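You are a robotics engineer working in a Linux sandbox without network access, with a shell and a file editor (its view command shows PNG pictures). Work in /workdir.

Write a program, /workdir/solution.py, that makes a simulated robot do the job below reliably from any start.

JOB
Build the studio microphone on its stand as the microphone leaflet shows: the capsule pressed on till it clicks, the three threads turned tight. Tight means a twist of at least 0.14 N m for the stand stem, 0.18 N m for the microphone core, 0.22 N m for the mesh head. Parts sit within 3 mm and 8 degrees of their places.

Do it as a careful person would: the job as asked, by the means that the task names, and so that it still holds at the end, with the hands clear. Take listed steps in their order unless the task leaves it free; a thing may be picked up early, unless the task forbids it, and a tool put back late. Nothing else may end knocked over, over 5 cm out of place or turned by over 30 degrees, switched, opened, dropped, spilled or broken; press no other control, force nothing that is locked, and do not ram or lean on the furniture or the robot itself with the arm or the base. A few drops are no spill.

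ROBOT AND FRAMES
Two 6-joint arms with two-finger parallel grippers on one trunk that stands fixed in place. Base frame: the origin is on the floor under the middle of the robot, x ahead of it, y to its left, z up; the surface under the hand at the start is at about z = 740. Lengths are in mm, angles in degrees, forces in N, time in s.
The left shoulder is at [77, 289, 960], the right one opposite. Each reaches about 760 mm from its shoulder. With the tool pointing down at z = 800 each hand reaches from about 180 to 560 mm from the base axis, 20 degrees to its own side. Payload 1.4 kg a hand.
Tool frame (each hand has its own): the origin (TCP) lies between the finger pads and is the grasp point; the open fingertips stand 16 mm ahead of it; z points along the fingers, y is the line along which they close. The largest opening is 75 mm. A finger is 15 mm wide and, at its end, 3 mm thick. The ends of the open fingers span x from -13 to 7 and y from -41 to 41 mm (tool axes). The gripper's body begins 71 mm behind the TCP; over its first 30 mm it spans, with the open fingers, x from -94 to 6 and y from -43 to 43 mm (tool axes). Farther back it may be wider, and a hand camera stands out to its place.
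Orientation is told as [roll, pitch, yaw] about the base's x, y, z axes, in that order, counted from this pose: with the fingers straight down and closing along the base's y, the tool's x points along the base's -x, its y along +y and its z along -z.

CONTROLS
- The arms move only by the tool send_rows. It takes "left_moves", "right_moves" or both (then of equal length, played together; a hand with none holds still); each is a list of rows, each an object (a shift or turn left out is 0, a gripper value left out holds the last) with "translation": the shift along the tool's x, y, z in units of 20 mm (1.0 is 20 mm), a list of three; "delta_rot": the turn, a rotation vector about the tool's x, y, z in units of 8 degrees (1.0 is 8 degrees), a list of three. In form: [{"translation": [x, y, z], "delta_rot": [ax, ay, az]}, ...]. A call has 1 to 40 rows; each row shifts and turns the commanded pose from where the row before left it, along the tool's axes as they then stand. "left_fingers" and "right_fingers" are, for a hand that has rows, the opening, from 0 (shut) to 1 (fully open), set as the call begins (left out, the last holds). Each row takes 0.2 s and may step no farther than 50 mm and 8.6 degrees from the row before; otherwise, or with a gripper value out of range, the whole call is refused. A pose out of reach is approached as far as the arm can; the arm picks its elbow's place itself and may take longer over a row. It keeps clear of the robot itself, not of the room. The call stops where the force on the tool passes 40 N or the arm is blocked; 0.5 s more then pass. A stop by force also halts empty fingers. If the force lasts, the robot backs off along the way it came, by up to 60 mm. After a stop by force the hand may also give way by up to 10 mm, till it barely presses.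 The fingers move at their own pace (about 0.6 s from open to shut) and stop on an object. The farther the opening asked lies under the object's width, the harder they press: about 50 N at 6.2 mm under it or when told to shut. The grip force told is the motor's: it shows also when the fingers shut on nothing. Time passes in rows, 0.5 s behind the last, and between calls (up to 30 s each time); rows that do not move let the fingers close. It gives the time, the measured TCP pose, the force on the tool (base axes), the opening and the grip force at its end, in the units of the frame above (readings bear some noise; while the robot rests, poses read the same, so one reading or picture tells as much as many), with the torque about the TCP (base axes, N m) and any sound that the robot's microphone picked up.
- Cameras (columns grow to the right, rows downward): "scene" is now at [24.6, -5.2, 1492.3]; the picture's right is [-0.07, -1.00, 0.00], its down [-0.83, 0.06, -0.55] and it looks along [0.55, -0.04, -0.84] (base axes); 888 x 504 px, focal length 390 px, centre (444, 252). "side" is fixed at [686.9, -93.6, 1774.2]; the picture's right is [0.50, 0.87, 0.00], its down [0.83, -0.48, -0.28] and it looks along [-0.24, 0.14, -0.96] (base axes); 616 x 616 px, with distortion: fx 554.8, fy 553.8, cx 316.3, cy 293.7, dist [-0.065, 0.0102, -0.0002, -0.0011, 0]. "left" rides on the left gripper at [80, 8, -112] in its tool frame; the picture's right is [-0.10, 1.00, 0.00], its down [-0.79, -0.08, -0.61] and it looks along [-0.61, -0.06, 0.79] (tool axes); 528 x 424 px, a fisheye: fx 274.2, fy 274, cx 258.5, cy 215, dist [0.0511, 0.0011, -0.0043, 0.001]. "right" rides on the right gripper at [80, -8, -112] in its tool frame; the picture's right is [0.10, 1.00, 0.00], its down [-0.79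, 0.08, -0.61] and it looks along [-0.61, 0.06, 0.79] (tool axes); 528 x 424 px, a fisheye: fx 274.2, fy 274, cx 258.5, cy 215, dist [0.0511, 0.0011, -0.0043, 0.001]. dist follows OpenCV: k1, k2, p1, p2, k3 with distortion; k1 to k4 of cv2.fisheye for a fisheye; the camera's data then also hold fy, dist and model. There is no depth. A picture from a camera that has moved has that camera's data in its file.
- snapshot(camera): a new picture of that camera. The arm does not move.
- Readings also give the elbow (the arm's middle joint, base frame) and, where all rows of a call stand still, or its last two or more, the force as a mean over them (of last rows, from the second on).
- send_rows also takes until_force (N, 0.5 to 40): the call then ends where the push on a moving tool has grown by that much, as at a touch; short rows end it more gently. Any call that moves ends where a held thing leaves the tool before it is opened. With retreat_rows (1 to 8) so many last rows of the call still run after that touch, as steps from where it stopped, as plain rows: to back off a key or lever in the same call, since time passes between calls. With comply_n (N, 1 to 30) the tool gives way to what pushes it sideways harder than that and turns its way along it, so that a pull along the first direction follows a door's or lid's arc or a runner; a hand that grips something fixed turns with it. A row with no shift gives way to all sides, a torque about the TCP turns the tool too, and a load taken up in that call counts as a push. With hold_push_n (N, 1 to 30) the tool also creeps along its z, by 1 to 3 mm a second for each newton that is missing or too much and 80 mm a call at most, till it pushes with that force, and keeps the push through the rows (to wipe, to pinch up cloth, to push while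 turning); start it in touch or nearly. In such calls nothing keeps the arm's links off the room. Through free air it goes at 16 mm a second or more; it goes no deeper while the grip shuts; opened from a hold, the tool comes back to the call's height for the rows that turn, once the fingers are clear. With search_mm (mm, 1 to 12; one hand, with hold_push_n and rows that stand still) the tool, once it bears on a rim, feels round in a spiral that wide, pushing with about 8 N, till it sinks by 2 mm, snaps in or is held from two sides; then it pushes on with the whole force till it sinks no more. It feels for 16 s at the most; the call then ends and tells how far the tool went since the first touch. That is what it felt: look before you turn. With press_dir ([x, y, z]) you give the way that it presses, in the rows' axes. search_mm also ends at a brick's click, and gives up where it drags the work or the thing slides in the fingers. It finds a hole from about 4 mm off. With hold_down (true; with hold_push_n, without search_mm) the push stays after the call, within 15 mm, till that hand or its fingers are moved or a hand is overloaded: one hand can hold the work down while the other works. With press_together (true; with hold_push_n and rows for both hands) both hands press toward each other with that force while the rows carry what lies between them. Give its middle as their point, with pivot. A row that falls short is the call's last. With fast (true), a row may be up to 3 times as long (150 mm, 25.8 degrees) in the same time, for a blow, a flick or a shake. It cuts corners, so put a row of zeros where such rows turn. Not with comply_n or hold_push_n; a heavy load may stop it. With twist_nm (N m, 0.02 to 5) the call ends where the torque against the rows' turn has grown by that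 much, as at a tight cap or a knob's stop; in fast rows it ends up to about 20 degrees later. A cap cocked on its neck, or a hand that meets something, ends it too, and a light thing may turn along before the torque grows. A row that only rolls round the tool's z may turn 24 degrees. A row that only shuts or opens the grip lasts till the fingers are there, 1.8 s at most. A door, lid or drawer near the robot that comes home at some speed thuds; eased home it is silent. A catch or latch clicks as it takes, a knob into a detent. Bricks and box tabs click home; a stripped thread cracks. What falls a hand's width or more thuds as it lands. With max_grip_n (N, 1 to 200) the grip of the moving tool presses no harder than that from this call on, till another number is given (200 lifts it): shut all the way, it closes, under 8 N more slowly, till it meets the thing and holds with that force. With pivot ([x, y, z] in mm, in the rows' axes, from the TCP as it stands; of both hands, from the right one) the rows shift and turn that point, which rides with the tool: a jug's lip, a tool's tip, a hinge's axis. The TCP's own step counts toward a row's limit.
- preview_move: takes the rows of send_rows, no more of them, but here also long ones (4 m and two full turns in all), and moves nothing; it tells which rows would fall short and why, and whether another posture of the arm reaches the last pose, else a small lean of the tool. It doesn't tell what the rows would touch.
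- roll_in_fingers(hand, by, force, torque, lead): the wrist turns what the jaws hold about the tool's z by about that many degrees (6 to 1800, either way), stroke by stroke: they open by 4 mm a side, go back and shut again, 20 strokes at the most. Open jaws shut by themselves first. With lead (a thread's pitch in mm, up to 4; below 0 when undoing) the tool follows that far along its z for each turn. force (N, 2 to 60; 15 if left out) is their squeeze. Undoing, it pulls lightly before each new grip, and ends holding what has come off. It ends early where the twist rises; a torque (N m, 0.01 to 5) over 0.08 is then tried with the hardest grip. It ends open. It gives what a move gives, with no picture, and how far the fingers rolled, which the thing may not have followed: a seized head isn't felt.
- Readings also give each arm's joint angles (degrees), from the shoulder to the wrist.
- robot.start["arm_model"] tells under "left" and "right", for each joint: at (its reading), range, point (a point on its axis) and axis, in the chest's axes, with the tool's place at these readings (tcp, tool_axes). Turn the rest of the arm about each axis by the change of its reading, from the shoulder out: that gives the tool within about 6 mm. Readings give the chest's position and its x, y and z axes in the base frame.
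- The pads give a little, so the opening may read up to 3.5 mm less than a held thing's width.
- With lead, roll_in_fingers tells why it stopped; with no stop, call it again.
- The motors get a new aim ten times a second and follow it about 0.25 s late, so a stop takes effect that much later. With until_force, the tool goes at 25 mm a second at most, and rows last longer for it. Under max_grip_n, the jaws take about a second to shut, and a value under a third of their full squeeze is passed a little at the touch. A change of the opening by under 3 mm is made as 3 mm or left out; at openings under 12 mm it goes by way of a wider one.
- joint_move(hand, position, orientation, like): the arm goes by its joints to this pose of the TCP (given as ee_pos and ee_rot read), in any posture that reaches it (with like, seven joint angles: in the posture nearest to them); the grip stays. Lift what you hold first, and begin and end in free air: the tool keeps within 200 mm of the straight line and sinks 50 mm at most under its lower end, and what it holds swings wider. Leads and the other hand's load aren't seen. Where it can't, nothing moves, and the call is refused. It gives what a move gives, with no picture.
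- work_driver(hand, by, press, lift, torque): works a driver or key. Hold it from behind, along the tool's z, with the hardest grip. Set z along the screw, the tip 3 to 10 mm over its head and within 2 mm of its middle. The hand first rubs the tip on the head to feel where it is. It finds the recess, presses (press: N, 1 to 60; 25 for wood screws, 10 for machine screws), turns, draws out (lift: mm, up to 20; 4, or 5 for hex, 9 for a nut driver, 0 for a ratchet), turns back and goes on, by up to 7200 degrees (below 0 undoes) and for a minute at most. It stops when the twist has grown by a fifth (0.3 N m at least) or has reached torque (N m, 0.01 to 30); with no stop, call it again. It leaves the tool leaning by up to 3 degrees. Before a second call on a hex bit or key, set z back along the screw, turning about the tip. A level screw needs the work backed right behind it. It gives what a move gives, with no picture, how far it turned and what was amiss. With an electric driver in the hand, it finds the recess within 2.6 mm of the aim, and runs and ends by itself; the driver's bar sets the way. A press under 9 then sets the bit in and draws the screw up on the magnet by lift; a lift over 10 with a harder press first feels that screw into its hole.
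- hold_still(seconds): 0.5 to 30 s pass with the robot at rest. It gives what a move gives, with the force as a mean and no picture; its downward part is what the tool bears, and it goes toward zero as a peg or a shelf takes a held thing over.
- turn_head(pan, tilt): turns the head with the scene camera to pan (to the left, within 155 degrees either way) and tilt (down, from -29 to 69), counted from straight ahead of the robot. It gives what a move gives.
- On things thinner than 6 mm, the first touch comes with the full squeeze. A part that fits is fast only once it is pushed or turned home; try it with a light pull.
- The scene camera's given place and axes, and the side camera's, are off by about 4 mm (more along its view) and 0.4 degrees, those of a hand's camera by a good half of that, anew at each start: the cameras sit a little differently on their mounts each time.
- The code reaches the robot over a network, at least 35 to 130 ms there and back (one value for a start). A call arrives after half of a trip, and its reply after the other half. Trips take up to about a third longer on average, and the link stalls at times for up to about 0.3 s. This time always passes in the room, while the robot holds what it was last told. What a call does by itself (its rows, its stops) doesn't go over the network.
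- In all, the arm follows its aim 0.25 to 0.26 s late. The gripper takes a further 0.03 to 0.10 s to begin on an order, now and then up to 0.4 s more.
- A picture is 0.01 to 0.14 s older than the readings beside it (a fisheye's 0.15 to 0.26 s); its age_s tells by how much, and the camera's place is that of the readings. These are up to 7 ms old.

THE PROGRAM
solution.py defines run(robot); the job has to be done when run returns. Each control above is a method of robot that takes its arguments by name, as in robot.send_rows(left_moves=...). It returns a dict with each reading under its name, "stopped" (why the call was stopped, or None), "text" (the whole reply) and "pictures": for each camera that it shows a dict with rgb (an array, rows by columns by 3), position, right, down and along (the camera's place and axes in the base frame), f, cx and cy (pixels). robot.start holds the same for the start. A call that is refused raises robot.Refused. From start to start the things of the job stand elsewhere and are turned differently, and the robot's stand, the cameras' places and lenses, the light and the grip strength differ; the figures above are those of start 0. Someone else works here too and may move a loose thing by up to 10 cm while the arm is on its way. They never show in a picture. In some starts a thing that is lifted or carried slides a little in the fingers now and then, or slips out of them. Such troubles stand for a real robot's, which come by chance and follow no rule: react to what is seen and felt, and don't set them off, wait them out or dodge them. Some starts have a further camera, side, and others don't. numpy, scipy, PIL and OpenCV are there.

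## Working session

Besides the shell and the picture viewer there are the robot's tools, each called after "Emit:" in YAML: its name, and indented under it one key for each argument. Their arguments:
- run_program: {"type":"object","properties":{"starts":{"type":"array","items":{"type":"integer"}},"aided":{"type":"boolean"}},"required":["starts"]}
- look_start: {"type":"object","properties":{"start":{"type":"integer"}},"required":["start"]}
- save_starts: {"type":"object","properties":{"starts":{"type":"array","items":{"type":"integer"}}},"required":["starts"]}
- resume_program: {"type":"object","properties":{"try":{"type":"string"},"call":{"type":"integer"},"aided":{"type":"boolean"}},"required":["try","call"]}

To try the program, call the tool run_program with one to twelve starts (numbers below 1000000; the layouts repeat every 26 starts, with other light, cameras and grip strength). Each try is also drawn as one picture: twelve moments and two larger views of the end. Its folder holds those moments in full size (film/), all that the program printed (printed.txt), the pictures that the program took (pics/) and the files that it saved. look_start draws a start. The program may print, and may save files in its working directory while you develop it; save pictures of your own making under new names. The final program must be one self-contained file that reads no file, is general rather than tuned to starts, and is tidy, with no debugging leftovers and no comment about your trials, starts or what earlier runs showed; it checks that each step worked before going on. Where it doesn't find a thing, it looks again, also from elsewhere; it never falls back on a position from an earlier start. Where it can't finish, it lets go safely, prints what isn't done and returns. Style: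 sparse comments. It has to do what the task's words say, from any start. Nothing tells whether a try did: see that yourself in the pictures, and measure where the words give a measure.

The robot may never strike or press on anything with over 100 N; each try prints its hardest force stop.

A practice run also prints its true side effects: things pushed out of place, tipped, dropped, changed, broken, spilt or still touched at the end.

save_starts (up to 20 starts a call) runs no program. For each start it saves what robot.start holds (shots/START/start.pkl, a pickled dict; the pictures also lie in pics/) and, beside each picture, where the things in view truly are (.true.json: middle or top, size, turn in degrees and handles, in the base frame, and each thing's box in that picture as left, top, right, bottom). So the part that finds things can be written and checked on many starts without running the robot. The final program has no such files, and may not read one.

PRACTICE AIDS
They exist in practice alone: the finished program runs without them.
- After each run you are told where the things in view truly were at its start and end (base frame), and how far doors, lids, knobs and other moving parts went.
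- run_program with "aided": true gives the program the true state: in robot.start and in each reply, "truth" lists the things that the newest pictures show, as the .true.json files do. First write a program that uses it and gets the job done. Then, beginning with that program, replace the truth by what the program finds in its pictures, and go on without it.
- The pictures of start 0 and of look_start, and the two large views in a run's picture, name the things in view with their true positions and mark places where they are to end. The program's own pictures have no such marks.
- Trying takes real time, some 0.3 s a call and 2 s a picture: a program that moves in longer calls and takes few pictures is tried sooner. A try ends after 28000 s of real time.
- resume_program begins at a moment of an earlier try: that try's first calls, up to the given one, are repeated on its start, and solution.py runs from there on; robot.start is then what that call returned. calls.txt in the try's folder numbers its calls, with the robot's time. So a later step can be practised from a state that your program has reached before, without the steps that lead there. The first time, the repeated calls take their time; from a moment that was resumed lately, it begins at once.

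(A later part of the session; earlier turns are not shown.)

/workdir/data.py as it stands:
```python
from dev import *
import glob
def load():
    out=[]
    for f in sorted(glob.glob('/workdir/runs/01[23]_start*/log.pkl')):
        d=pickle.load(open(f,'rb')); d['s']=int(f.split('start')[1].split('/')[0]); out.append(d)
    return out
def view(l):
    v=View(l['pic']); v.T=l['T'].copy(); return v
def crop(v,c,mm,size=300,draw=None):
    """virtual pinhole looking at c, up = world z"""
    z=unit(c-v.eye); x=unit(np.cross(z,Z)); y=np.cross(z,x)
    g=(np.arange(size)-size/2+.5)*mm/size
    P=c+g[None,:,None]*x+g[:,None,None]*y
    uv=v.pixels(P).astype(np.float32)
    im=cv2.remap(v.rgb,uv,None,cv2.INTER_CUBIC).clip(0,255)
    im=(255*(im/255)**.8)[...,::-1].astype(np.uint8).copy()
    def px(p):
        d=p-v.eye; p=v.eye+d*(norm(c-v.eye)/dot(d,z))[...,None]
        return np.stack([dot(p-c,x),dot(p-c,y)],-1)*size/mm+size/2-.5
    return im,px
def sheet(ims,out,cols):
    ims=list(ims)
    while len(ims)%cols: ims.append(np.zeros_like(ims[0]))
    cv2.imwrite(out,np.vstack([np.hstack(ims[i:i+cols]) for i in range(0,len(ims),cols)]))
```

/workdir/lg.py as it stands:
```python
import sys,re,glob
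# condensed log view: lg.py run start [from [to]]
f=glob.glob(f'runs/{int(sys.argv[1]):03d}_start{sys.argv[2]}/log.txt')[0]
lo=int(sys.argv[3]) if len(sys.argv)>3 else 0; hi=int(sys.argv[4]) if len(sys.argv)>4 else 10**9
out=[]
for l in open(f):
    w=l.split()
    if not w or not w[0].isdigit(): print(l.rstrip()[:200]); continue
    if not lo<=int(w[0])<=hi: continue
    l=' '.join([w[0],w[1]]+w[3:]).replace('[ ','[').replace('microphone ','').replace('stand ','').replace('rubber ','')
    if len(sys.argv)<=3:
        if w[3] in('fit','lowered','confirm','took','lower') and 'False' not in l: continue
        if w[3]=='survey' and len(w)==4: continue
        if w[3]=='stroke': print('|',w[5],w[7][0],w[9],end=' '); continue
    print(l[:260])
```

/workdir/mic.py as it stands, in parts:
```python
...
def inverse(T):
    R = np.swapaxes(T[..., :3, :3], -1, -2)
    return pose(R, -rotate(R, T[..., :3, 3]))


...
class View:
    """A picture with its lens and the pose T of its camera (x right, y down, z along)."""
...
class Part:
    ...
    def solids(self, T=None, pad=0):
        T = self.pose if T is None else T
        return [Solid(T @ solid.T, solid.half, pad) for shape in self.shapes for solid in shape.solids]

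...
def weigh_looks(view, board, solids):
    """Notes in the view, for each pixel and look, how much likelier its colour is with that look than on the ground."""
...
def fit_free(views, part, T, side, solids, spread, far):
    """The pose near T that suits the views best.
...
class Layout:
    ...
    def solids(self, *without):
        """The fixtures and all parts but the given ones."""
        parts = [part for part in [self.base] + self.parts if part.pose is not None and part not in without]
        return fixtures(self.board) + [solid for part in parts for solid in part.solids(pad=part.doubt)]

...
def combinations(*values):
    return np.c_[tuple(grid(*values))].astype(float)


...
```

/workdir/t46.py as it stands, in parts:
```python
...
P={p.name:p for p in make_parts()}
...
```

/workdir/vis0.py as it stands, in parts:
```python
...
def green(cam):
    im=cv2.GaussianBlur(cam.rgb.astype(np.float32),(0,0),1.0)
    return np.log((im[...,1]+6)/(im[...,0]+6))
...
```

Emit:
run_program:
  starts: [3,10,21,23,19,1,2,4]
  aided: true

```text
start 3: the program ran to its end; ended at 3081 s after 1264 calls; force stops 0; side effects: none; picture: runs/043_start3/film.png
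truly, at the start (base frame, mm): rubber damper middle [518.0, 292.0, 757.0], turned 176.0 degrees; microphone sleeve middle [408.0, 30.0, 776.0], turned -56.0 degrees; trim ring middle [411.0, -249.0, 756.0], turned 107.0 degrees; pop shield middle [592.0, -210.0, 852.0], turned -90.0 degrees; stand stem middle [499.0, 363.0, 752.0], turned 108.0 degrees; microphone core middle [421.0, 284.0, 772.0], turned -14.0 degrees; microphone capsule middle [439.0, -88.0, 762.0], turned -124.0 degrees; mesh head middle [704.0, -128.0, 762.0], turned 93.0 degrees; microphone stand base middle [530.0, 30.0, 768.0], turned -90.0 degrees; microphone work board middle [520.0, 30.0, 754.0], turned -90.0 degrees; folded orange t-shirt middle [513.0, -410.0, 771.0], turned -89.0 degrees; folded orange t-shirt middle [523.0, -406.0, 750.0], turned -91.0 degrees
truly, at the end (base frame, mm): rubber damper middle [522.0, 27.0, 821.0], turned 144.0 degrees; microphone sleeve middle [522.0, 26.0, 868.0], turned -53.0 degrees; trim ring middle [522.0, 27.0, 897.0], turned 138.0 degrees; pop shield middle [577.0, -215.0, 852.0], turned -92.0 degrees; stand stem middle [522.0, 27.0, 805.0], turned 12.0 degrees; microphone core middle [522.0, 27.0, 872.0], turned 122.0 degrees; microphone capsule middle [522.0, 27.0, 919.0], turned -112.0 degrees; mesh head middle [704.0, -128.0, 762.0], turned 93.0 degrees; folded orange t-shirt middle [513.0, -410.0, 771.0], turned -89.0 degrees; folded orange t-shirt middle [523.0, -406.0, 750.0], turned -91.0 degrees; earplug case middle [530.0, -695.0, 749.0], turned -2.0 degrees
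Trouble with the capsule: the capsule is not on the stand.
Trouble with the capsule: the capsule is not to be found.
Trouble with the capsule: no grip on the capsule leads to its place.
Trouble with the capsule: the right hand was stopped: stopped in row 9 (right hand): the held thing left the tool; the commanded pose is now the measured one.
Trouble with the capsule: the capsule is not to be found.
Not done: the capsule could not be fitted. Still to fit: capsule, mesh head, pop shield.
calls 1264 sim 3081 real 3469 cpu 881 MB 526

start 10: the program ran to its end; ended at 1607 s after 717 calls; force stops 1, the hardest at 40 N; side effects: none; picture: runs/043_start10/film.png
truly, at the start (base frame, mm): rubber damper middle [395.0, 61.0, 757.0], turned -161.0 degrees; microphone sleeve middle [466.0, 83.0, 776.0], turned -153.0 degrees; trim ring middle [419.0, -200.0, 756.0], turned 91.0 degrees; pop shield middle [592.0, -360.0, 852.0], turned -90.0 degrees; stand stem middle [616.0, 61.0, 764.0], turned -77.0 degrees; microphone core middle [383.0, -14.0, 770.0], turned 118.0 degrees; microphone capsule middle [521.0, -270.0, 762.0], turned 12.0 degrees; mesh head middle [637.0, -296.0, 775.0], turned 79.0 degrees; folded orange t-shirt middle [513.0, -560.0, 771.0], turned -89.0 degrees; yellow block middle [565.0, 608.0, 752.0], turned -86.0 degrees; folded orange t-shirt middle [523.0, -556.0, 750.0], turned -91.0 degrees
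truly, at the end (base frame, mm): rubber damper middle [530.0, -120.0, 821.0], turned -146.0 degrees; microphone sleeve middle [530.0, -120.0, 868.0], turned -174.0 degrees; trim ring middle [530.0, -120.0, 897.0], turned 97.0 degrees; pop shield middle [478.0, -119.0, 866.0], turned -91.0 degrees; stand stem middle [529.0, -120.0, 805.0], turned -180.0 degrees; microphone core middle [529.0, -120.0, 872.0], turned -159.0 degrees; microphone capsule middle [529.0, -120.0, 919.0], turned 26.0 degrees; mesh head middle [529.0, -120.0, 924.0], turned 120.0 degrees; folded orange t-shirt middle [513.0, -560.0, 771.0], turned -89.0 degrees; folded orange t-shirt middle [523.0, -556.0, 750.0], turned -91.0 degrees; yellow block middle [565.0, 608.0, 752.0], turned -86.0 degrees
Trouble with the capsule: the left hand was stopped: stopped in row 4 (right hand): the force on the tool passed its limit at 40 N (the readings are from after the stop); the commanded pose is now the measured one.
The microphone is built.
calls 717 sim 1607 real 1894 cpu 202 MB 412

start 21: the program ran to its end; ended at 1354 s after 566 calls; force stops 0; side effects: none; picture: runs/043_start21/film.png
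truly, at the start (base frame, mm): rubber damper middle [401.0, -98.0, 757.0], turned -85.0 degrees; microphone sleeve middle [529.0, 215.0, 776.0], turned -176.0 degrees; trim ring middle [415.0, -270.0, 756.0], turned 116.0 degrees; pop shield middle [592.0, -310.0, 852.0], turned -90.0 degrees; stand stem middle [447.0, 232.0, 764.0], turned -97.0 degrees; microphone core middle [409.0, 16.0, 772.0], turned -22.0 degrees; microphone capsule middle [679.0, -259.0, 752.0], turned 93.0 degrees; mesh head middle [477.0, -189.0, 775.0], turned 114.0 degrees; microphone stand base middle [530.0, -70.0, 768.0], turned -90.0 degrees; microphone work board middle [520.0, -70.0, 754.0], turned -90.0 degrees; folded orange t-shirt middle [513.0, -510.0, 771.0], turned -89.0 degrees; folded orange t-shirt middle [523.0, -506.0, 750.0], turned -91.0 degrees
truly, at the end (base frame, mm): rubber damper middle [531.0, -69.0, 821.0], turned -144.0 degrees; microphone sleeve middle [531.0, -69.0, 868.0], turned 154.0 degrees; trim ring middle [531.0, -69.0, 897.0], turned 129.0 degrees; pop shield middle [593.0, -310.0, 852.0], turned -90.0 degrees; stand stem middle [531.0, -69.0, 805.0], turned 19.0 degrees; microphone core middle [531.0, -69.0, 872.0], turned -174.0 degrees; microphone capsule middle [679.0, -259.0, 752.0], turned 93.0 degrees; mesh head middle [477.0, -189.0, 775.0], turned 114.0 degrees; folded orange t-shirt middle [513.0, -510.0, 771.0], turned -89.0 degrees; folded orange t-shirt middle [523.0, -506.0, 750.0], turned -91.0 degrees; yellow block middle [565.0, 658.0, 752.0], turned -86.0 degrees
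Trouble with the capsule: no grip on the capsule leads to its place.
Trouble with the capsule: no grip on the capsule leads to its place.
Trouble with the capsule: no grip on the capsule leads to its place.
Trouble with the capsule: no grip on the capsule leads to its place.
Trouble with the capsule: no grip on the capsule leads to its place.
Not done: the capsule could not be fitted. Still to fit: capsule, mesh head, pop shield.
calls 566 sim 1354 real 1629 cpu 213 MB 414

start 23: the program ran to its end; ended at 1766 s after 788 calls; force stops 0; side effects: none; picture: runs/043_start23/film.png
truly, at the start (base frame, mm): rubber damper middle [324.0, 252.0, 752.0], turned 159.0 degrees; microphone sleeve middle [534.0, 315.0, 776.0], turned 167.0 degrees; trim ring middle [446.0, -198.0, 756.0], turned -94.0 degrees; pop shield middle [542.0, -210.0, 852.0], turned -90.0 degrees; stand stem middle [407.0, 374.0, 752.0], turned 109.0 degrees; microphone core middle [362.0, 110.0, 772.0], turned 80.0 degrees; microphone capsule middle [592.0, -167.0, 762.0], turned -27.0 degrees; mesh head middle [596.0, -101.0, 775.0], turned -120.0 degrees; folded orange t-shirt middle [463.0, -410.0, 771.0], turned -89.0 degrees; folded orange t-shirt middle [473.0, -406.0, 750.0], turned -91.0 degrees; microphone stand base middle [480.0, 30.0, 768.0], turned -90.0 degrees; microphone work board middle [470.0, 30.0, 754.0], turned -90.0 degrees; earplug case middle [480.0, -695.0, 749.0], turned -2.0 degrees
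truly, at the end (base frame, mm): rubber damper middle [482.0, 30.0, 821.0], turned -168.0 degrees; microphone sleeve middle [482.0, 31.0, 868.0], turned 130.0 degrees; trim ring middle [482.0, 30.0, 897.0], turned 55.0 degrees; pop shield middle [427.0, 30.0, 866.0], turned -91.0 degrees; stand stem middle [481.0, 30.0, 805.0], turned 86.0 degrees; microphone core middle [481.0, 30.0, 872.0], turned -109.0 degrees; microphone capsule middle [481.0, 30.0, 919.0], turned 44.0 degrees; mesh head middle [481.0, 30.0, 924.0], turned -101.0 degrees; folded orange t-shirt middle [463.0, -410.0, 771.0], turned -89.0 degrees; folded orange t-shirt middle [473.0, -406.0, 750.0], turned -91.0 degrees; earplug case middle [480.0, -695.0, 749.0], turned -2.0 degrees
Trouble with the stand stem: the stand stem is not screwed down tight.
The microphone is built.
calls 788 sim 1766 real 1942 cpu 212 MB 369

start 19: the program ran to its end; ended at 1991 s after 906 calls; force stops 0; side effects: none; picture: runs/043_start19/film.png
truly, at the start (base frame, mm): rubber damper middle [478.0, 218.0, 757.0], turned -146.0 degrees; microphone sleeve middle [677.0, 163.0, 776.0], turned -26.0 degrees; trim ring middle [440.0, -260.0, 756.0], turned 136.0 degrees; pop shield middle [642.0, -310.0, 852.0], turned -90.0 degrees; stand stem middle [450.0, 142.0, 764.0], turned 90.0 degrees; microphone core middle [533.0, 122.0, 772.0], turned -60.0 degrees; microphone capsule middle [562.0, -237.0, 762.0], turned 15.0 degrees; mesh head middle [693.0, -56.0, 775.0], turned 80.0 degrees; folded orange t-shirt middle [563.0, -510.0, 771.0], turned -89.0 degrees; folded orange t-shirt middle [573.0, -506.0, 750.0], turned -91.0 degrees
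truly, at the end (base frame, mm): rubber damper middle [581.0, -70.0, 821.0], turned -171.0 degrees; microphone sleeve middle [581.0, -70.0, 868.0], turned -56.0 degrees; trim ring middle [581.0, -69.0, 897.0], turned -97.0 degrees; pop shield middle [529.0, -69.0, 866.0], turned -91.0 degrees; stand stem middle [581.0, -70.0, 805.0], turned -141.0 degrees; microphone core middle [581.0, -70.0, 872.0], turned 101.0 degrees; microphone capsule middle [581.0, -70.0, 919.0], turned 31.0 degrees; mesh head middle [581.0, -70.0, 924.0], turned 26.0 degrees; folded orange t-shirt middle [563.0, -510.0, 771.0], turned -89.0 degrees; folded orange t-shirt middle [573.0, -506.0, 750.0], turned -91.0 degrees
Trouble with the mesh head: the mesh head doesn't enter.
The microphone is built.
calls 906 sim 1991 real 2326 cpu 225 MB 401

start 1: the program ran to its end; ended at 1534 s after 707 calls; force stops 0; side effects: none; picture: runs/043_start1/film.png
truly, at the start (base frame, mm): rubber damper middle [602.0, 307.0, 757.0], turned 0.0 degrees; microphone sleeve middle [492.0, 208.0, 776.0], turned -105.0 degrees; trim ring middle [332.0, -171.0, 755.0], turned -98.0 degrees; pop shield middle [542.0, -210.0, 852.0], turned -90.0 degrees; stand stem middle [359.0, 262.0, 764.0], turned -78.0 degrees; microphone core middle [324.0, 148.0, 768.0], turned 121.0 degrees; microphone capsule middle [521.0, 136.0, 762.0], turned 82.0 degrees; mesh head middle [600.0, -11.0, 775.0], turned -84.0 degrees; microphone stand base middle [480.0, 30.0, 768.0], turned -90.0 degrees; microphone work board middle [470.0, 30.0, 754.0], turned -90.0 degrees; folded orange t-shirt middle [463.0, -410.0, 771.0], turned -89.0 degrees
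truly, at the end (base frame, mm): rubber damper middle [482.0, 30.0, 821.0], turned 9.0 degrees; microphone sleeve middle [481.0, 31.0, 868.0], turned -125.0 degrees; trim ring middle [481.0, 31.0, 897.0], turned 32.0 degrees; pop shield middle [427.0, 31.0, 866.0], turned -90.0 degrees; stand stem middle [482.0, 30.0, 805.0], turned -177.0 degrees; microphone core middle [482.0, 30.0, 872.0], turned 122.0 degrees; microphone capsule middle [482.0, 30.0, 919.0], turned 70.0 degrees; mesh head middle [482.0, 30.0, 924.0], turned -68.0 degrees; folded orange t-shirt middle [463.0, -410.0, 771.0], turned -89.0 degrees; folded orange t-shirt middle [473.0, -406.0, 750.0], turned -91.0 degrees; earplug case middle [480.0, -695.0, 749.0], turned -2.0 degrees
The microphone is built.
calls 707 sim 1534 real 1779 cpu 194 MB 374

start 2: the program ran to its end; ended at 1625 s after 719 calls; force stops 0; side effects: none; picture: runs/043_start2/film.png
truly, at the start (base frame, mm): rubber damper middle [277.0, 265.0, 753.0], turned -80.0 degrees; microphone sleeve middle [502.0, 330.0, 776.0], turned -23.0 degrees; trim ring middle [289.0, -205.0, 756.0], turned 144.0 degrees; pop shield middle [492.0, -210.0, 852.0], turned -90.0 degrees; stand stem middle [309.0, 363.0, 752.0], turned 116.0 degrees; microphone core middle [400.0, 325.0, 770.0], turned -153.0 degrees; microphone capsule middle [472.0, 147.0, 762.0], turned 98.0 degrees; mesh head middle [511.0, -129.0, 775.0], turned 101.0 degrees; microphone stand base middle [430.0, 30.0, 768.0], turned -90.0 degrees; microphone work board middle [420.0, 30.0, 754.0], turned -90.0 degrees; folded orange t-shirt middle [413.0, -410.0, 771.0], turned -89.0 degrees
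truly, at the end (base frame, mm): rubber damper middle [432.0, 31.0, 821.0], turned 175.0 degrees; microphone sleeve middle [433.0, 30.0, 868.0], turned -71.0 degrees; trim ring middle [432.0, 30.0, 897.0], turned -112.0 degrees; pop shield middle [378.0, 31.0, 866.0], turned -90.0 degrees; stand stem middle [432.0, 30.0, 805.0], turned -65.0 degrees; microphone core middle [432.0, 30.0, 872.0], turned 126.0 degrees; microphone capsule middle [432.0, 30.0, 919.0], turned 81.0 degrees; mesh head middle [432.0, 30.0, 924.0], turned 154.0 degrees; folded orange t-shirt middle [413.0, -410.0, 771.0], turned -89.0 degrees; folded orange t-shirt middle [423.0, -406.0, 750.0], turned -91.0 degrees; earplug case middle [430.0, -695.0, 749.0], turned -2.0 degrees; yellow block middle [465.0, 758.0, 752.0], turned -86.0 degrees; orange t-shirt middle [665.0, -456.0, 778.0], its own corners (two of the hem, then the upper outer ends) [[653.0, -475.0, 745.0], [662.0, -423.0, 746.0], [636.0, -367.0, 745.0], [726.0, -505.0, 745.0]], the middle of its top edge [658.0, -430.0, 813.0], 18% lying open
Trouble with the microphone core: the left hand was stopped: stopped in row 6 (left hand): the held thing left the tool; the commanded pose is now the measured one.
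The microphone is built.
calls 719 sim 1624 real 1948 cpu 234 MB 372

start 4: the program ran to its end; ended at 1799 s after 828 calls; force stops 0; side effects: none; picture: runs/043_start4/film.png
truly, at the start (base frame, mm): rubber damper middle [330.0, 138.0, 754.0], turned -80.0 degrees; microphone sleeve middle [414.0, 209.0, 776.0], turned -97.0 degrees; trim ring middle [349.0, -77.0, 756.0], turned 156.0 degrees; pop shield middle [542.0, -210.0, 852.0], turned -90.0 degrees; stand stem middle [455.0, 153.0, 764.0], turned -92.0 degrees; microphone core middle [621.0, 298.0, 766.0], turned 2.0 degrees; microphone capsule middle [399.0, -157.0, 762.0], turned -107.0 degrees; mesh head middle [488.0, -82.0, 775.0], turned 95.0 degrees; microphone stand base middle [480.0, 30.0, 768.0], turned -90.0 degrees; microphone work board middle [470.0, 30.0, 754.0], turned -90.0 degrees; folded orange t-shirt middle [463.0, -410.0, 771.0], turned -89.0 degrees; folded orange t-shirt middle [473.0, -406.0, 750.0], turned -91.0 degrees
truly, at the end (base frame, mm): rubber damper middle [482.0, 30.0, 821.0], turned 32.0 degrees; microphone sleeve middle [482.0, 30.0, 868.0], turned -90.0 degrees; trim ring middle [482.0, 31.0, 897.0], turned 96.0 degrees; pop shield middle [430.0, 31.0, 866.0], turned -91.0 degrees; stand stem middle [482.0, 30.0, 805.0], turned 164.0 degrees; microphone core middle [482.0, 30.0, 872.0], turned 146.0 degrees; microphone capsule middle [482.0, 30.0, 919.0], turned -94.0 degrees; mesh head middle [482.0, 30.0, 924.0], turned 83.0 degrees; folded orange t-shirt middle [463.0, -410.0, 771.0], turned -89.0 degrees; folded orange t-shirt middle [473.0, -406.0, 750.0], turned -91.0 degrees; earplug case middle [480.0, -695.0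, 749.0], turned -2.0 degrees
Trouble with the pop shield: the pop shield doesn't go down.
The microphone is built.
calls 828 sim 1798 real 1978 cpu 220 MB 376
```

```bash
cd /workdir; grep -h "felt" runs/043_start*/log.txt | awk '{n=$6; if($5=="sleeve"||$5=="capsule")n=$5; printf "%s ", n; c=($5=="sleeve"||$5=="capsule")?$6:$7; print c}' | sort | awk '{a[$1]=a[$1] $2} END{for(k in a) print k,a[k]}'; python3 lg.py 43 3 | cut -c1-240 | sed -n 1,70p
```

```text
core 11111113
capsule 1111112
damper 1111111344
ring 11111111
shield 111112
head 1111111114
stem 111111134
sleeve 11111111
5 4 survey stem:None
17 38 seek stem err [0.2 -0.8 0.3] 2deg
19 50 plan stem left lean 95 w 24 [34.5 0. 9.6] cost 0.2 spin 185 (array([409.1, 98.4, 764. ]), array([0.7, 0.7, 0. ]))
37 94 plan stem left lean 60 w 24 [16.7 0. 19.3] cost 0.1 spin 180 None
62 170 felt stem 4 [0.4 -0.2 0.2] w 23.0
70 184 reach left stem lean 25 [15.5 0. 34.1] 24.0
| 110.0 F 0.13 | 110.0 F 0.05 | 110.0 F 0.03 | 110.0 F 0.05 | 110.0 F 0.10 | 110.0 F -0.03 | 110.0 F 0.13 | 110.0 F 0.07 | 110.0 F 0.11 | 95.0 T 0.43 | 5.0 T 0.64 184 410 DONE stem TRUE [0. 0. 0.] y14 t0 real 485
191 436 plan damper left lean 25 w 34 [6. 0. 18.7] cost 1.4 spin 0 None
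211 489 felt damper 1 [-0.5 -0.7 -4.9] w 31.7
226 509 DONE damper TRUE [1. 0. 0.] y146 t0 real 612
233 534 plan core left lean 60 w 35 [40.9 0. 33.3] cost 0.0 spin 180 None
258 599 felt core 1 [-2.5 -1.3 -5.7] w 35.3
263 606 reach left core lean 35 [24.2 0. 40.6] 35.0
| 115.0 F 0.17 | 115.0 F 0.05 | 115.0 F 0.00 | 115.0 F 0.11 | 115.0 F 0.24 | 115.0 F 0.10 | 115.0 F 0.07 | 115.0 F -0.01 | 115.0 F -0.05 | 60.0 T 0.43 | 10.0 T 0.59 381 842 DONE core TRUE [0. 0. 0.] y124 t0 real 996
388 867 plan sleeve left lean 55 w 44 [21.3 0. 23.5] cost 0.0 spin 325 None
410 930 felt sleeve 1 [-1.3 -0.3 -6.3] w 42.8
428 954 DONE sleeve TRUE [0. 0. -0.5] y-51 t0 real 1119
429 961 LEAD at park left [-0.1 -0.1 -0.9 1.2 0.7 0. ]
435 977 plan trim ring right lean 50 w 46 [8.5 0. 17.3] cost 1.9 spin 0 None
455 1029 felt trim ring 1 [-1.2 -2.5 -6.6] w 43.6
467 1045 DONE trim ring TRUE [0. 1. 0.] y140 t0 real 1228
474 1068 plan capsule left lean 50 w 25 [10.1 0. 18.6] cost 0.2 spin 315 None
499 1137 felt capsule 1 [-1.2 0.3 -6. ] w 23.8
506 1149 reach left capsule lean 30 [7.3 0. 20.5] 25.0
516 1179 !! snap None
522 1188 TROUBLE the capsule is not on the < inspect press fit build run
522 1188 PRINT Trouble with the capsule: the capsule is not on the stand.
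522 1188 withdraw
527 1204 LEAD at park right [-0. -0.1 -1.5 -0.1 -0.3 -0.4]
531 1207 survey capsule:None
532 1207 survey capsule:None
556 1258 seek capsule err [57.3 -240.4 -153.7] 95deg
558 1276 plan capsule right lean -55 w 25 [-15.7 0. 19. ] cost 0.6 spin 0 (array([420.6, 139.9, 764.5]), array([-0.7, -0.7, 0. ]))
561 1289 confirm capsule False err [58.5 -242.6 -152.8] 102deg TRUE [530. 30. 919.] y-110 t0
564 1296 survey capsule:None
588 1341 seek capsule None
589 1341 survey capsule:None
613 1400 seek capsule None
614 1400 survey capsule:None
638 1462 seek capsule None
639 1462 survey capsule:None
663 1523 seek capsule err [58.5 -239.6 -154.4] 90deg
665 1542 plan capsule right lean 140 w 25 [-4.8 0. 11.4] cost 1.9 spin 175 (array([406.7, 126. , 764.5]), array([0.7, 0.7, 0. ]))
667 1552 confirm capsule False err [60.3 -241.3 -153.7] 95deg TRUE [530. 30. 919.] y-110 t0
670 1559 survey capsule:None
694 1604 seek capsule err [57.4 -239.3 -154. ] 87deg
696 1622 plan capsule right lean 125 w 25 [4.5 0. 5.5] cost 0.1 spin 180 (array([406.7, 126. , 764.5]), array([0.7, 0.7, 0. ]))
698 1632 confirm capsule False err [57.5 -242. -152.4] 75deg TRUE [530. 30. 919.] y-110 t0
701 1639 survey capsule:None
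725 1684 seek capsule None
726 1684 survey capsule:None
750 1743 seek capsule err [56.9 -240.1 -153.9] 87deg
752 1760 confirm capsule False err [57.1 -240.8 -153.9] 87deg TRUE [530. 30. 919.] y-110 t0
755 1767 survey capsule:None
779 1814 seek capsule None
780 1814 survey capsule:None
804 1875 seek capsule None
805 1875 survey capsule:None
829 1934 seek capsule err [60.1 -240.5 -153.9] 87deg
831 1953 plan capsule right lean 130 w 25 [-1. 0. 9.6] cost 1.1 spin 180 (array([406.7, 126. , 764.5]), array([0.7, 0.7, 0. ]))
833 1962 confirm capsule False err [59.7 -241.3 -153.3] 83deg TRUE [530. 30. 919.] y-110 t0
836 1969 survey capsule:None
860 2014 seek capsule None
861 2014 survey capsule:None
885 2072 seek capsule err [58.7 -240.9 -154.5] 90deg
887 2092 plan capsule right lean 140 w 25 [-4.8 0. 11.4] cost 1.9 spin 185 (array([406.7, 126. , 764.5]), array([0.7, 0.7, 0. ]))
889 2104 confirm capsule False err [60.9 -242.2 -153.7] 95deg TRUE [530. 30. 919.] y-110 t0
892 2111 survey capsule:None
916 2156 seek capsule err [57.8 -239.6 -154.1] 88deg
918 2176 confirm capsule False err [58. -239.9 -154.1] 88deg TRUE [530. 30. 919.] y-110 t0
```

```bash
cd /workdir; python3 lg.py 43 3 485 524 | cut -c1-240; grep -h "fit capsule" runs/043_start*/log.txt | sed 's/.*-> //' | cut -c1-120 | awk '{print}' | grep -v "TRUE \[ *[-0-9.]* *[-0-9.]* *1[0-9]\." | sed 's/anch.*TRUE/TRUE/' ; cat t46.py
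```

```text
489 1107 fit capsule prior [-2.8 -2.4 25.2] tilt [0.4 0.1] -> [-1. -3.9 25.7] tilt [0.5 -0.1] e 1.02 c -0.92 anch [-0.7 -1. -0.2] [-0.2 0. -0.4] TRUE [-1. -3. 25.1] y-109 t1
495 1120 fit capsule prior [-0.7 0.9 12.1] tilt [0.1 -0.1] -> [-1.4 1.1 12.2] tilt [0.8 -0.6] e 0.97 c -0.92 anch [-0.6 -0.8 -0.2] [-0.4 0.1 -0.4] TRUE [-1. 1. 11.2] y-109 t0
499 1137 felt capsule 1 [-1.2 0.3 -6. ] w 23.8
499 1137 lower from [-1.1 0.3 2.5] tilt [0.5 -0.1]
501 1141 lowered [-0.1 -0. 1.9] tilt [0.1 0.1] effort [0.5 -0.1 -2. -0. -0. 0. ]
503 1141 fit capsule prior [-0. 0.1 2.4] tilt [-0.1 0.1] -> [-0.2 -0. 2.4] tilt [-0.6 0.4] e 0.97 c -1.04 anch [-0.3 -0.3 -0.4] [-0.4 0.2 -0.2] TRUE [1. 0. 2.2] y-109 t1
506 1149 reach left capsule lean 30 [7.3 0. 20.5] 25.0
516 1179 !! snap None
522 1188 fit capsule prior [0. 0. 0.] tilt [0. 0.] -> [-0. 0.1 0.9] tilt [-0.1 -0.5] e 0.90 c -1.12 anch [-0.3 -0.8 0.2] [-0.4 -0.1 -0.4] TRUE [0. 0. 0.2] y-110 t0
522 1188 TROUBLE the capsule is not on the < inspect press fit build run
522 1188 PRINT Trouble with the capsule: the capsule is not on the stand.
522 1188 withdraw
[ 2.2 -1.2 30.8] tilt [ 2.1 -1.4] e 1.20 c -1.26 TRUE [ 2.  -1.  30.1] y73 t0
[ 0.5 -0.   2.2] tilt [-0.3  0. ] e 0.89 c -1.33 TRUE [0.  1.  2.2] y73 t3
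[0.2 0.5 0.4] tilt [-1.8 -1.4] e 0.88 c -0.62 TRUE [0.  0.  0.2] y71 t0
[-0.  -3.5 26.5] tilt [2.1 1.2] e 1.06 c -1.08 TRUE [-1.  -3.  26.1] y28 t0
[0.1 0.5 2.6] tilt [-0.3 -0.1] e 0.77 c -1.29 TRUE [-1.   0.   2.2] y28 t3
[ 0.  -0.   0.8] tilt [ 0.5 -0.3] e 0.88 c -0.67 TRUE [0.  0.  0.2] y28 t0
[ 1.2 -3.3 25.5] tilt [-0.3  0.1] e 1.03 c -0.83 TRUE [ 2.  -3.  25.1] y34 t0
[-0.6 -0.8  2. ] tilt [-0.2  0.1] e 0.94 c -0.74 TRUE [0.  0.  2.2] y34 t0
[-0.2 -0.7  0.6] tilt [ 0.2 -1.2] e 0.93 c -0.66 TRUE [0.  0.  0.2] y35 t0
[ 3.4 -2.3 32.4] tilt [ 1.2 -1.1] e 1.26 c -1.18 TRUE [ 3.  -2.  32.1] y84 t1
[ 0.2 -0.1  2.1] tilt [ 0.1 -0.2] e 0.92 c -1.38 TRUE [0.  0.  2.2] y83 t3
[-0.5  0.3  0.6] tilt [-0.9 -0. ] e 0.85 c -0.83 TRUE [0.  0.  0.2] y83 t0
[-3.7 -0.4 21.7] tilt [1.8 1.6] e 1.03 c -0.99 TRUE [-4.  -1.  21.1] y44 t4
[0.2 0.2 2.3] tilt [0.6 0.6] e 0.91 c -1.31 TRUE [0.  0.  2.2] y45 t1
[-0.3  0.4  0.5] tilt [-0.9 -0.6] e 0.92 c -0.84 TRUE [0.  0.  0.2] y45 t0
[-1.  -3.9 25.7] tilt [ 0.5 -0.1] e 1.02 c -0.92 TRUE [-1.  -3.  25.1] y-109 t1
[-0.2 -0.   2.4] tilt [-0.6  0.4] e 0.97 c -1.04 TRUE [1.  0.  2.2] y-109 t1
[-0.   0.1  0.9] tilt [-0.1 -0.5] e 0.90 c -1.12 TRUE [0.  0.  0.2] y-110 t0
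[-3.  -2.9 24.7] tilt [2.6 2.5] e 1.03 c -0.60 TRUE [-3.  -3.  24.1] y-92 t0
[-1.2  0.1  2.4] tilt [-2.  -1.5] e 0.97 c -1.21 TRUE [0.  0.  2.2] y-92 t4
[-0.1  0.1  0.5] tilt [-0.8 -0.4] e 0.94 c -0.80 TRUE [0.  0.  0.2] y-92 t0
from data import *
import sys
P={p.name:p for p in make_parts()}
def dview(w):
    v=View(w['raw']); v.T=w['T']; return v
def overlay(v,part,T,c,mm,size=420,others=()):
    im,px=crop(v,c,mm,size)
    for p,TT,col in [(part,T,(0,255,255))]+[(P[k],t,(255,255,0)) for k,t in others]:
        pts,_=p.outline(carry(inverse(TT),[v.eye])[0],mm/70)
        pts=pts[~hidden(pts,carry(inverse(TT),[v.eye])[0],p.solids(pose()))]
        for u in px(carry(TT,pts)): cv2.circle(im,tuple(np.round(u*4).astype(int)),2,col,-1,cv2.LINE_AA,2)
    return im
if __name__=='__main__':
    ims=[]
    for s,calls in ((0,(778,820)),(13,(768,819))):
        D=pickle.load(open('runs/038_start%d/dump.pkl'%s,'rb'))
        for d in D:
            if d['call'] in calls:
                T=d['found']; part=P[d['name']]
                for w in d['views']:
                    v=dview(w); ims.append(overlay(v,part,T,part.middle(T),260)); ims.append(overlay(v,part,T,T[:3,3]+[0,0,5],70,others=[('stand base',d['base'])]))
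    sheet(ims,'pics/a.png',4)
```

```bash
cd /workdir; cat data.py | head -40; cat > t50.py <<'EOF'
from t46 import *
import glob,multiprocessing as mp
names=list(P)
def load(d):
    vs=[]
    for w in d['views']:
        v=View(w['raw']); v.T=w['T']; v.white=w['white']; v.covered=(np.unpackbits(w['covered'])[:v.green.size].reshape(v.green.shape)*255).astype(np.uint8)
        weigh_looks(v,d['board'],[]); vs.append(v)
    return vs
def one(f):
    out=[]
    for d in pickle.load(open(f,'rb')):
        if d['held'] or len(d['views'])<2: continue
        vs=load(d); i=names.index(d['name'])
        for k in (i,i+1):
            if k>=len(names): continue
            part=P[names[k]]; below=[s for n,T in d['stack'].items() if n!=part.name for s in P[n].solids(d['base']@P[n].seat)]
            far=combinations([0],[0],np.arange(-1,part.over+3),TILTS,TILTS,[0])
            fd=fit_free(vs,part,d['base']@part.seat,X,below,np.array([.7,.7,3,2,2,0]),far)
            out.append((part.name,k==i,fd.edges,fd.colour,(inverse(d['base']@part.seat)@fd.pose)[2,3]))
    return out
if __name__=='__main__':
    with mp.Pool(2) as Q: R=sum(Q.map(one,sorted(glob.glob('runs/043_start*/dump.pkl'))),[])
    for n in names[1:]:
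        for pres in (True,False):
            print(n[-7:],pres,' '.join('%.2f/%.1f/%.0f'%r[2:] for r in R if r[0]==n and r[1]==pres))
EOF
export OMP_NUM_THREADS=1 OPENBLAS_NUM_THREADS=1; time python3 t50.py
```

```text
from dev import *
import glob
def load():
    out=[]
    for f in sorted(glob.glob('/workdir/runs/01[23]_start*/log.pkl')):
        d=pickle.load(open(f,'rb')); d['s']=int(f.split('start')[1].split('/')[0]); out.append(d)
    return out
def view(l):
    v=View(l['pic']); v.T=l['T'].copy(); return v
def crop(v,c,mm,size=300,draw=None):
    """virtual pinhole looking at c, up = world z"""
    z=unit(c-v.eye); x=unit(np.cross(z,Z)); y=np.cross(z,x)
    g=(np.arange(size)-size/2+.5)*mm/size
    P=c+g[None,:,None]*x+g[:,None,None]*y
    uv=v.pixels(P).astype(np.float32)
    im=cv2.remap(v.rgb,uv,None,cv2.INTER_CUBIC).clip(0,255)
    im=(255*(im/255)**.8)[...,::-1].astype(np.uint8).copy()
    def px(p):
        d=p-v.eye; p=v.eye+d*(norm(c-v.eye)/dot(d,z))[...,None]
        return np.stack([dot(p-c,x),dot(p-c,y)],-1)*size/mm+size/2-.5
    return im,px
def sheet(ims,out,cols):
    ims=list(ims)
    while len(ims)%cols: ims.append(np.zeros_like(ims[0]))
    cv2.imwrite(out,np.vstack([np.hstack(ims[i:i+cols]) for i in range(0,len(ims),cols)]))
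nd stem True 1.00/-0.0/-0 0.69/-0.1/1 0.57/0.0/1 0.71/-0.3/-0 0.72/-0.3/0 0.92/-0.1/2 0.97/0.0/1 0.76/-0.3/0 0.79/0.0/0
nd stem False 
 damper True 0.91/-0.7/1 1.14/-0.1/1 1.06/-0.2/1 1.11/0.9/1 1.01/-0.8/1 1.07/-0.9/1 1.07/-0.7/1 1.06/-0.4/1
 damper False 0.39/-2.1/12 0.40/-2.0/11 0.30/-2.1/24 0.25/-2.1/3 0.28/-2.1/-13 0.22/-2.1/2 0.33/-2.1/0 0.26/-2.0/-1 0.19/-2.0/4
ne core True 0.73/0.0/1 0.72/0.2/-0 0.68/-0.2/0 0.75/0.0/-0 0.73/-0.1/1 0.73/0.1/0 0.54/-0.2/0 0.67/-0.2/0
ne core False 0.31/-1.8/12 0.22/-1.5/0 0.22/-1.7/15 0.19/-1.6/18 0.07/-1.7/12 0.23/-1.8/15 0.25/-1.7/14 0.11/-1.8/15
sleeve True 1.09/0.2/-0 0.98/-0.6/0 1.13/-0.1/-0 1.14/-0.4/-0 1.16/-0.5/-0 1.12/0.3/-0 1.05/-0.1/-0 1.09/0.2/-1
sleeve False 0.73/0.9/55 0.93/-0.6/69 0.27/-0.7/51 0.45/0.0/54 0.30/-1.3/2 0.39/-0.3/54 0.17/-1.2/73 0.34/0.1/53
im ring True 1.00/0.2/0 1.03/0.4/0 1.05/0.7/0 1.06/0.5/0 1.05/0.1/0 1.06/0.3/0 1.02/0.4/-0 1.04/0.4/0
im ring False 0.52/-2.1/-2 0.30/-2.1/-1 0.33/-2.1/-1 0.61/-2.1/-2 0.44/-2.1/-9 0.66/-2.1/-2 0.30/-2.1/0 0.55/-2.1/-2
capsule True 0.88/-0.6/0 0.88/-0.7/1 0.93/-0.7/1 0.85/-0.8/1 0.92/-0.8/0 0.90/-1.1/1 0.94/-0.8/0
capsule False 0.13/-1.2/5 0.33/-1.0/-7 0.13/-1.6/9 0.22/-1.3/-2 0.15/-1.5/12 0.21/-1.3/-2 0.24/-1.6/3 0.17/-1.5/-2
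sh head True 0.85/0.9/1 0.90/0.7/1 0.96/0.5/1 1.02/0.1/1 0.93/1.0/1 0.84/0.5/1
sh head False 0.39/-1.2/0 0.21/-1.1/2 0.20/-1.3/-1 0.23/-1.4/4 0.22/-1.0/3 0.28/-1.2/2 0.41/-1.4/-8
 shield True 0.84/-0.3/2 0.97/0.2/5 0.97/0.5/-0 1.03/0.7/7 1.01/0.8/5 1.01/0.9/1 0.97/0.4/6 1.12/0.5/5 0.89/0.3/0 0.95/0.5/5 0.96/0.5/5 0.90/0.0/5 0.94/0.0/7 0.98/0.4/5 0.87/0.4/1
 shield False 0.12/-1.3/17 0.13/-1.3/15 0.07/-1.5/2 0.14/-1.4/23 0.09/-1.1/14 0.12/-1.3/13
real	1m8.404s
user	1m55.502s
sys	0m0.923s
```

```bash
cd /workdir; for s in 10 21 23 19 4 2 1; do echo "=== $s"; python3 lg.py 43 $s | grep -E "TROUBLE|!!|plan|MOVED|False" | cut -c1-170; done
```

```text
=== 10
19 49 plan stem left lean 115 w 24 [5.4 0. 7.9] cost 0.3 spin 175 (array([402.6, 127.1, 764. ]), array([0.7, 0.7, 0. ]))
39 99 plan stem left lean 60 w 24 [27.1 0. 25.3] cost 0.0 spin 180 None
165 369 plan damper right lean 0 w 34 [-1. 0. 16.] cost 0.6 spin 95 None
206 473 plan core right lean 60 w 35 [40.9 0. 33.3] cost 0.0 spin 180 None
347 782 plan sleeve right lean 55 w 44 [21.3 0. 23.5] cost 0.0 spin 45 None
396 893 plan trim ring right lean 25 w 46 [6. 0. 18.7] cost 1.6 spin 20 None
432 979 plan capsule right lean 25 w 25 [7.7 0. 22.3] cost 0.4 spin 10 None
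471 1082 !! snap None
475 1088 !! None stopped in row 4 (right hand): the force on the tool passed its limit at 40 N (the readings are from after the stop); the commanded pose is now the measu
475 1088 TROUBLE the left hand was stopped: stopped in row 4 (right hand): the force on the tool passed its limit at 40 N (the readings are from after the stop); the comm
495 1136 plan mesh head right lean 30 w 45 [10. 0. 21.2] cost 0.1 spin 320 None
657 1473 plan pop shield right lean 60 w 14 [70.4 0. 50.3] cost 0.2 spin 0 None
=== 21
19 60 plan stem left lean -40 w 24 [-22.1 0. 32.9] cost 0.0 spin 10 (array([421.5, 187.8, 752. ]), array([0., 0., 1.]))
40 114 plan stem left lean 45 w 24 [22.6 0. 31.6] cost 0.0 spin 340 None
207 445 plan damper right lean 25 w 34 [5.2 0. 16.8] cost 1.0 spin 85 None
265 600 plan core right lean 60 w 44 [6.3 0. 13.3] cost 0.5 spin 180 None
421 948 plan sleeve left lean 55 w 44 [21.3 0. 23.5] cost 0.0 spin 345 None
477 1093 plan trim ring right lean 50 w 46 [8.5 0. 17.3] cost 1.9 spin 5 None
518 1189 TROUBLE no grip on the capsule leads to its place < plan_move fetch put_on fit build run
525 1211 plan capsule right lean -45 w 25 [-10.8 0. 18.8] cost 0.2 spin 5 (array([403.5, -19.5, 752. ]), array([0., 0., 1.]))
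528 1223 confirm capsule False err [-0.4 -0.3 0.6] 2deg TRUE [679. -259. 752.] y93 t90
533 1240 TROUBLE no grip on the capsule leads to its place < plan_move fetch put_on fit build run
540 1263 plan capsule right lean -45 w 25 [-10.8 0. 18.8] cost 0.2 spin 5 (array([403.5, -19.5, 752. ]), array([0., 0., 1.]))
542 1274 confirm capsule False err [-0.8 -0. 0.6] 2deg TRUE [679. -259. 752.] y93 t90
547 1291 TROUBLE no grip on the capsule leads to its place < plan_move fetch put_on fit build run
554 1314 TROUBLE no grip on the capsule leads to its place < plan_move fetch put_on fit build run
561 1337 TROUBLE no grip on the capsule leads to its place < plan_move fetch put_on fit build run
561 1337 TROUBLE the capsule could not be fitted < fit build run
=== 23
19 47 plan stem left lean 75 w 24 [29.3 0. 17.8] cost 0.0 spin 180 (array([362.6, 203.2, 764. ]), array([0.7, 0.7, 0. ]))
36 88 plan stem left lean 60 w 24 [27.1 0. 25.3] cost 0.0 spin 180 None
| 220.0 F 0.07 | 220.0 F 0.10 | 220.0 F 0.11 | 220.0 F 0.05 | 217.5 T 0.42 | 7.5 T 0.46 159 333 TROUBLE the stem is not screwed down tight < screw fit build run
201 434 plan damper left lean 15 w 34 [6.1 0. 20.4] cost 1.9 spin 300 None
243 539 plan core right lean 60 w 35 [40.9 0. 33.3] cost 0.0 spin 180 None
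402 890 plan sleeve left lean 25 w 44 [13.8 0. 30.5] cost 0.0 spin 0 None
445 998 plan trim ring right lean 25 w 46 [6. 0. 18.7] cost 1.6 spin 15 None
485 1096 plan capsule right lean 30 w 25 [9.3 0. 23.9] cost 0.8 spin 330 None
529 1222 !! snap None
543 1255 plan mesh head right lean 45 w 45 [16.9 0. 25.9] cost 0.0 spin 10 None
702 1571 plan pop shield right lean 60 w 14 [70.4 0. 50.3] cost 0.2 spin 0 None
=== 19
19 47 plan stem left lean -75 w 24 [-30.3 0. 17.8] cost 0.0 spin 0 (array([508.7, -19.7, 764. ]), array([-0.7, 0.7, 0. ]))
38 92 plan stem right lean 60 w 24 [27.1 0. 25.3] cost 0.0 spin 180 None
199 429 plan damper left lean 50 w 34 [8.5 0. 17.3] cost 1.6 spin 350 None
239 520 plan core left lean 100 w 35 [43.4 0. 3.5] cost 0.0 spin 175 (array([504.7, 214.8, 773.8]), array([-0., -1., 0.]))
257 562 plan core left lean 60 w 35 [40.9 0. 33.3] cost 0.0 spin 190 None
429 917 plan sleeve left lean 55 w 44 [21.3 0. 23.5] cost 0.0 spin 350 None
486 1056 plan trim ring right lean 50 w 46 [7. 0. 16.] cost 1.4 spin 15 None
535 1168 plan capsule right lean 50 w 25 [10.1 0. 18.6] cost 0.2 spin 5 None
573 1264 !! snap None
586 1296 plan mesh head right lean 55 w 45 [24.5 0. 25.8] cost 0.1 spin 50 None
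658 1471 TROUBLE the mesh head doesn't enter < put_on fit build run
679 1518 plan mesh head right lean 40 w 45 [16. 0. 26.7] cost 0.0 spin 0 None
842 1849 plan pop shield right lean 70 w 14 [77.2 0. 39.4] cost 0.2 spin 0 None
=== 4
19 49 plan stem left lean 95 w 24 [28.6 0. 10.1] cost 0.0 spin 180 (array([352. , 277.9, 764. ]), array([0.7, 0.7, 0. ]))
38 96 plan stem left lean 60 w 24 [27.1 0. 25.3] cost 0.0 spin 180 None
173 369 plan damper left lean 25 w 34 [4.3 0. 15. ] cost 0.6 spin 215 None
214 464 plan core left lean 125 w 35 [25.8 0. -9.4] cost 0.1 spin 170 (array([521.2, 333.1, 773.8]), array([-0., -1., 0.]))
233 512 plan core left lean 60 w 35 [40.9 0. 33.3] cost 0.0 spin 185 None
377 819 plan sleeve left lean 25 w 44 [13.8 0. 30.5] cost 0.0 spin 320 None
427 928 plan trim ring left lean 25 w 46 [6. 0. 18.7] cost 1.6 spin 310 None
464 1017 plan capsule right lean 50 w 25 [10.1 0. 18.6] cost 0.2 spin 25 None
506 1120 !! snap None
520 1153 plan mesh head right lean 45 w 45 [16.9 0. 25.9] cost 0.0 spin 40 None
676 1461 plan pop shield right lean 60 w 14 [70.4 0. 50.3] cost 0.2 spin 0 None
810 1761 TROUBLE the pop shield doesn't go down < seat_down fit build run
=== 2
19 58 plan stem left lean -85 w 24 [-26.3 0. 13.6] cost 0.1 spin 0 (array([339.4, -51.9, 764. ]), array([-0.7, 0.7, 0. ]))
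37 105 plan stem right lean 60 w 24 [16.7 0. 19.3] cost 0.1 spin 180 None
176 399 plan damper right lean 55 w 34 [8.1 0. 14.4] cost 1.1 spin 140 None
239 569 plan core left lean 60 w 35 [40.9 0. 33.3] cost 0.0 spin 180 None
248 594 !! None stopped in row 6 (left hand): the held thing left the tool; the commanded pose is now the measured one
248 594 TROUBLE the left hand was stopped: stopped in row 6 (left hand): the held thing left the tool; the commanded pose is now the measured one < run follow travel hove
258 616 plan core left lean 60 w 35 [34. 0. 29.3] cost 0.1 spin 190 None
392 903 plan sleeve left lean 25 w 44 [13.8 0. 30.5] cost 0.0 spin 5 None
442 1012 plan trim ring right lean 25 w 46 [6. 0. 18.7] cost 1.6 spin 65 None
481 1098 plan capsule left lean 25 w 25 [7.7 0. 22.3] cost 0.4 spin 340 None
519 1189 !! snap None
532 1219 plan mesh head right lean 50 w 45 [11.6 0. 19.9] cost 0.1 spin 335 None
671 1509 plan pop shield right lean 70 w 14 [77.2 0. 39.4] cost 0.2 spin 0 None
=== 1
19 40 plan stem left lean 60 w 24 [9.7 0. 15.3] cost 0.1 spin 180 None
163 351 plan damper left lean 35 w 34 [5.4 0. 17.1] cost 1.1 spin 320 None
206 449 plan core left lean 60 w 35 [40.9 0. 33.3] cost 0.0 spin 180 None
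348 743 plan sleeve left lean 25 w 44 [13.8 0. 30.5] cost 0.0 spin 350 None
397 849 plan trim ring left lean 25 w 46 [4.3 0. 15. ] cost 0.8 spin 200 None
450 976 plan capsule left lean 25 w 25 [7.7 0. 22.3] cost 0.4 spin 340 None
490 1076 !! snap None
503 1107 plan mesh head left lean 45 w 45 [16.9 0. 25.9] cost 0.0 spin 305 None
655 1419 plan pop shield right lean 60 w 14 [70.4 0. 50.3] cost 0.2 spin 0 None
```

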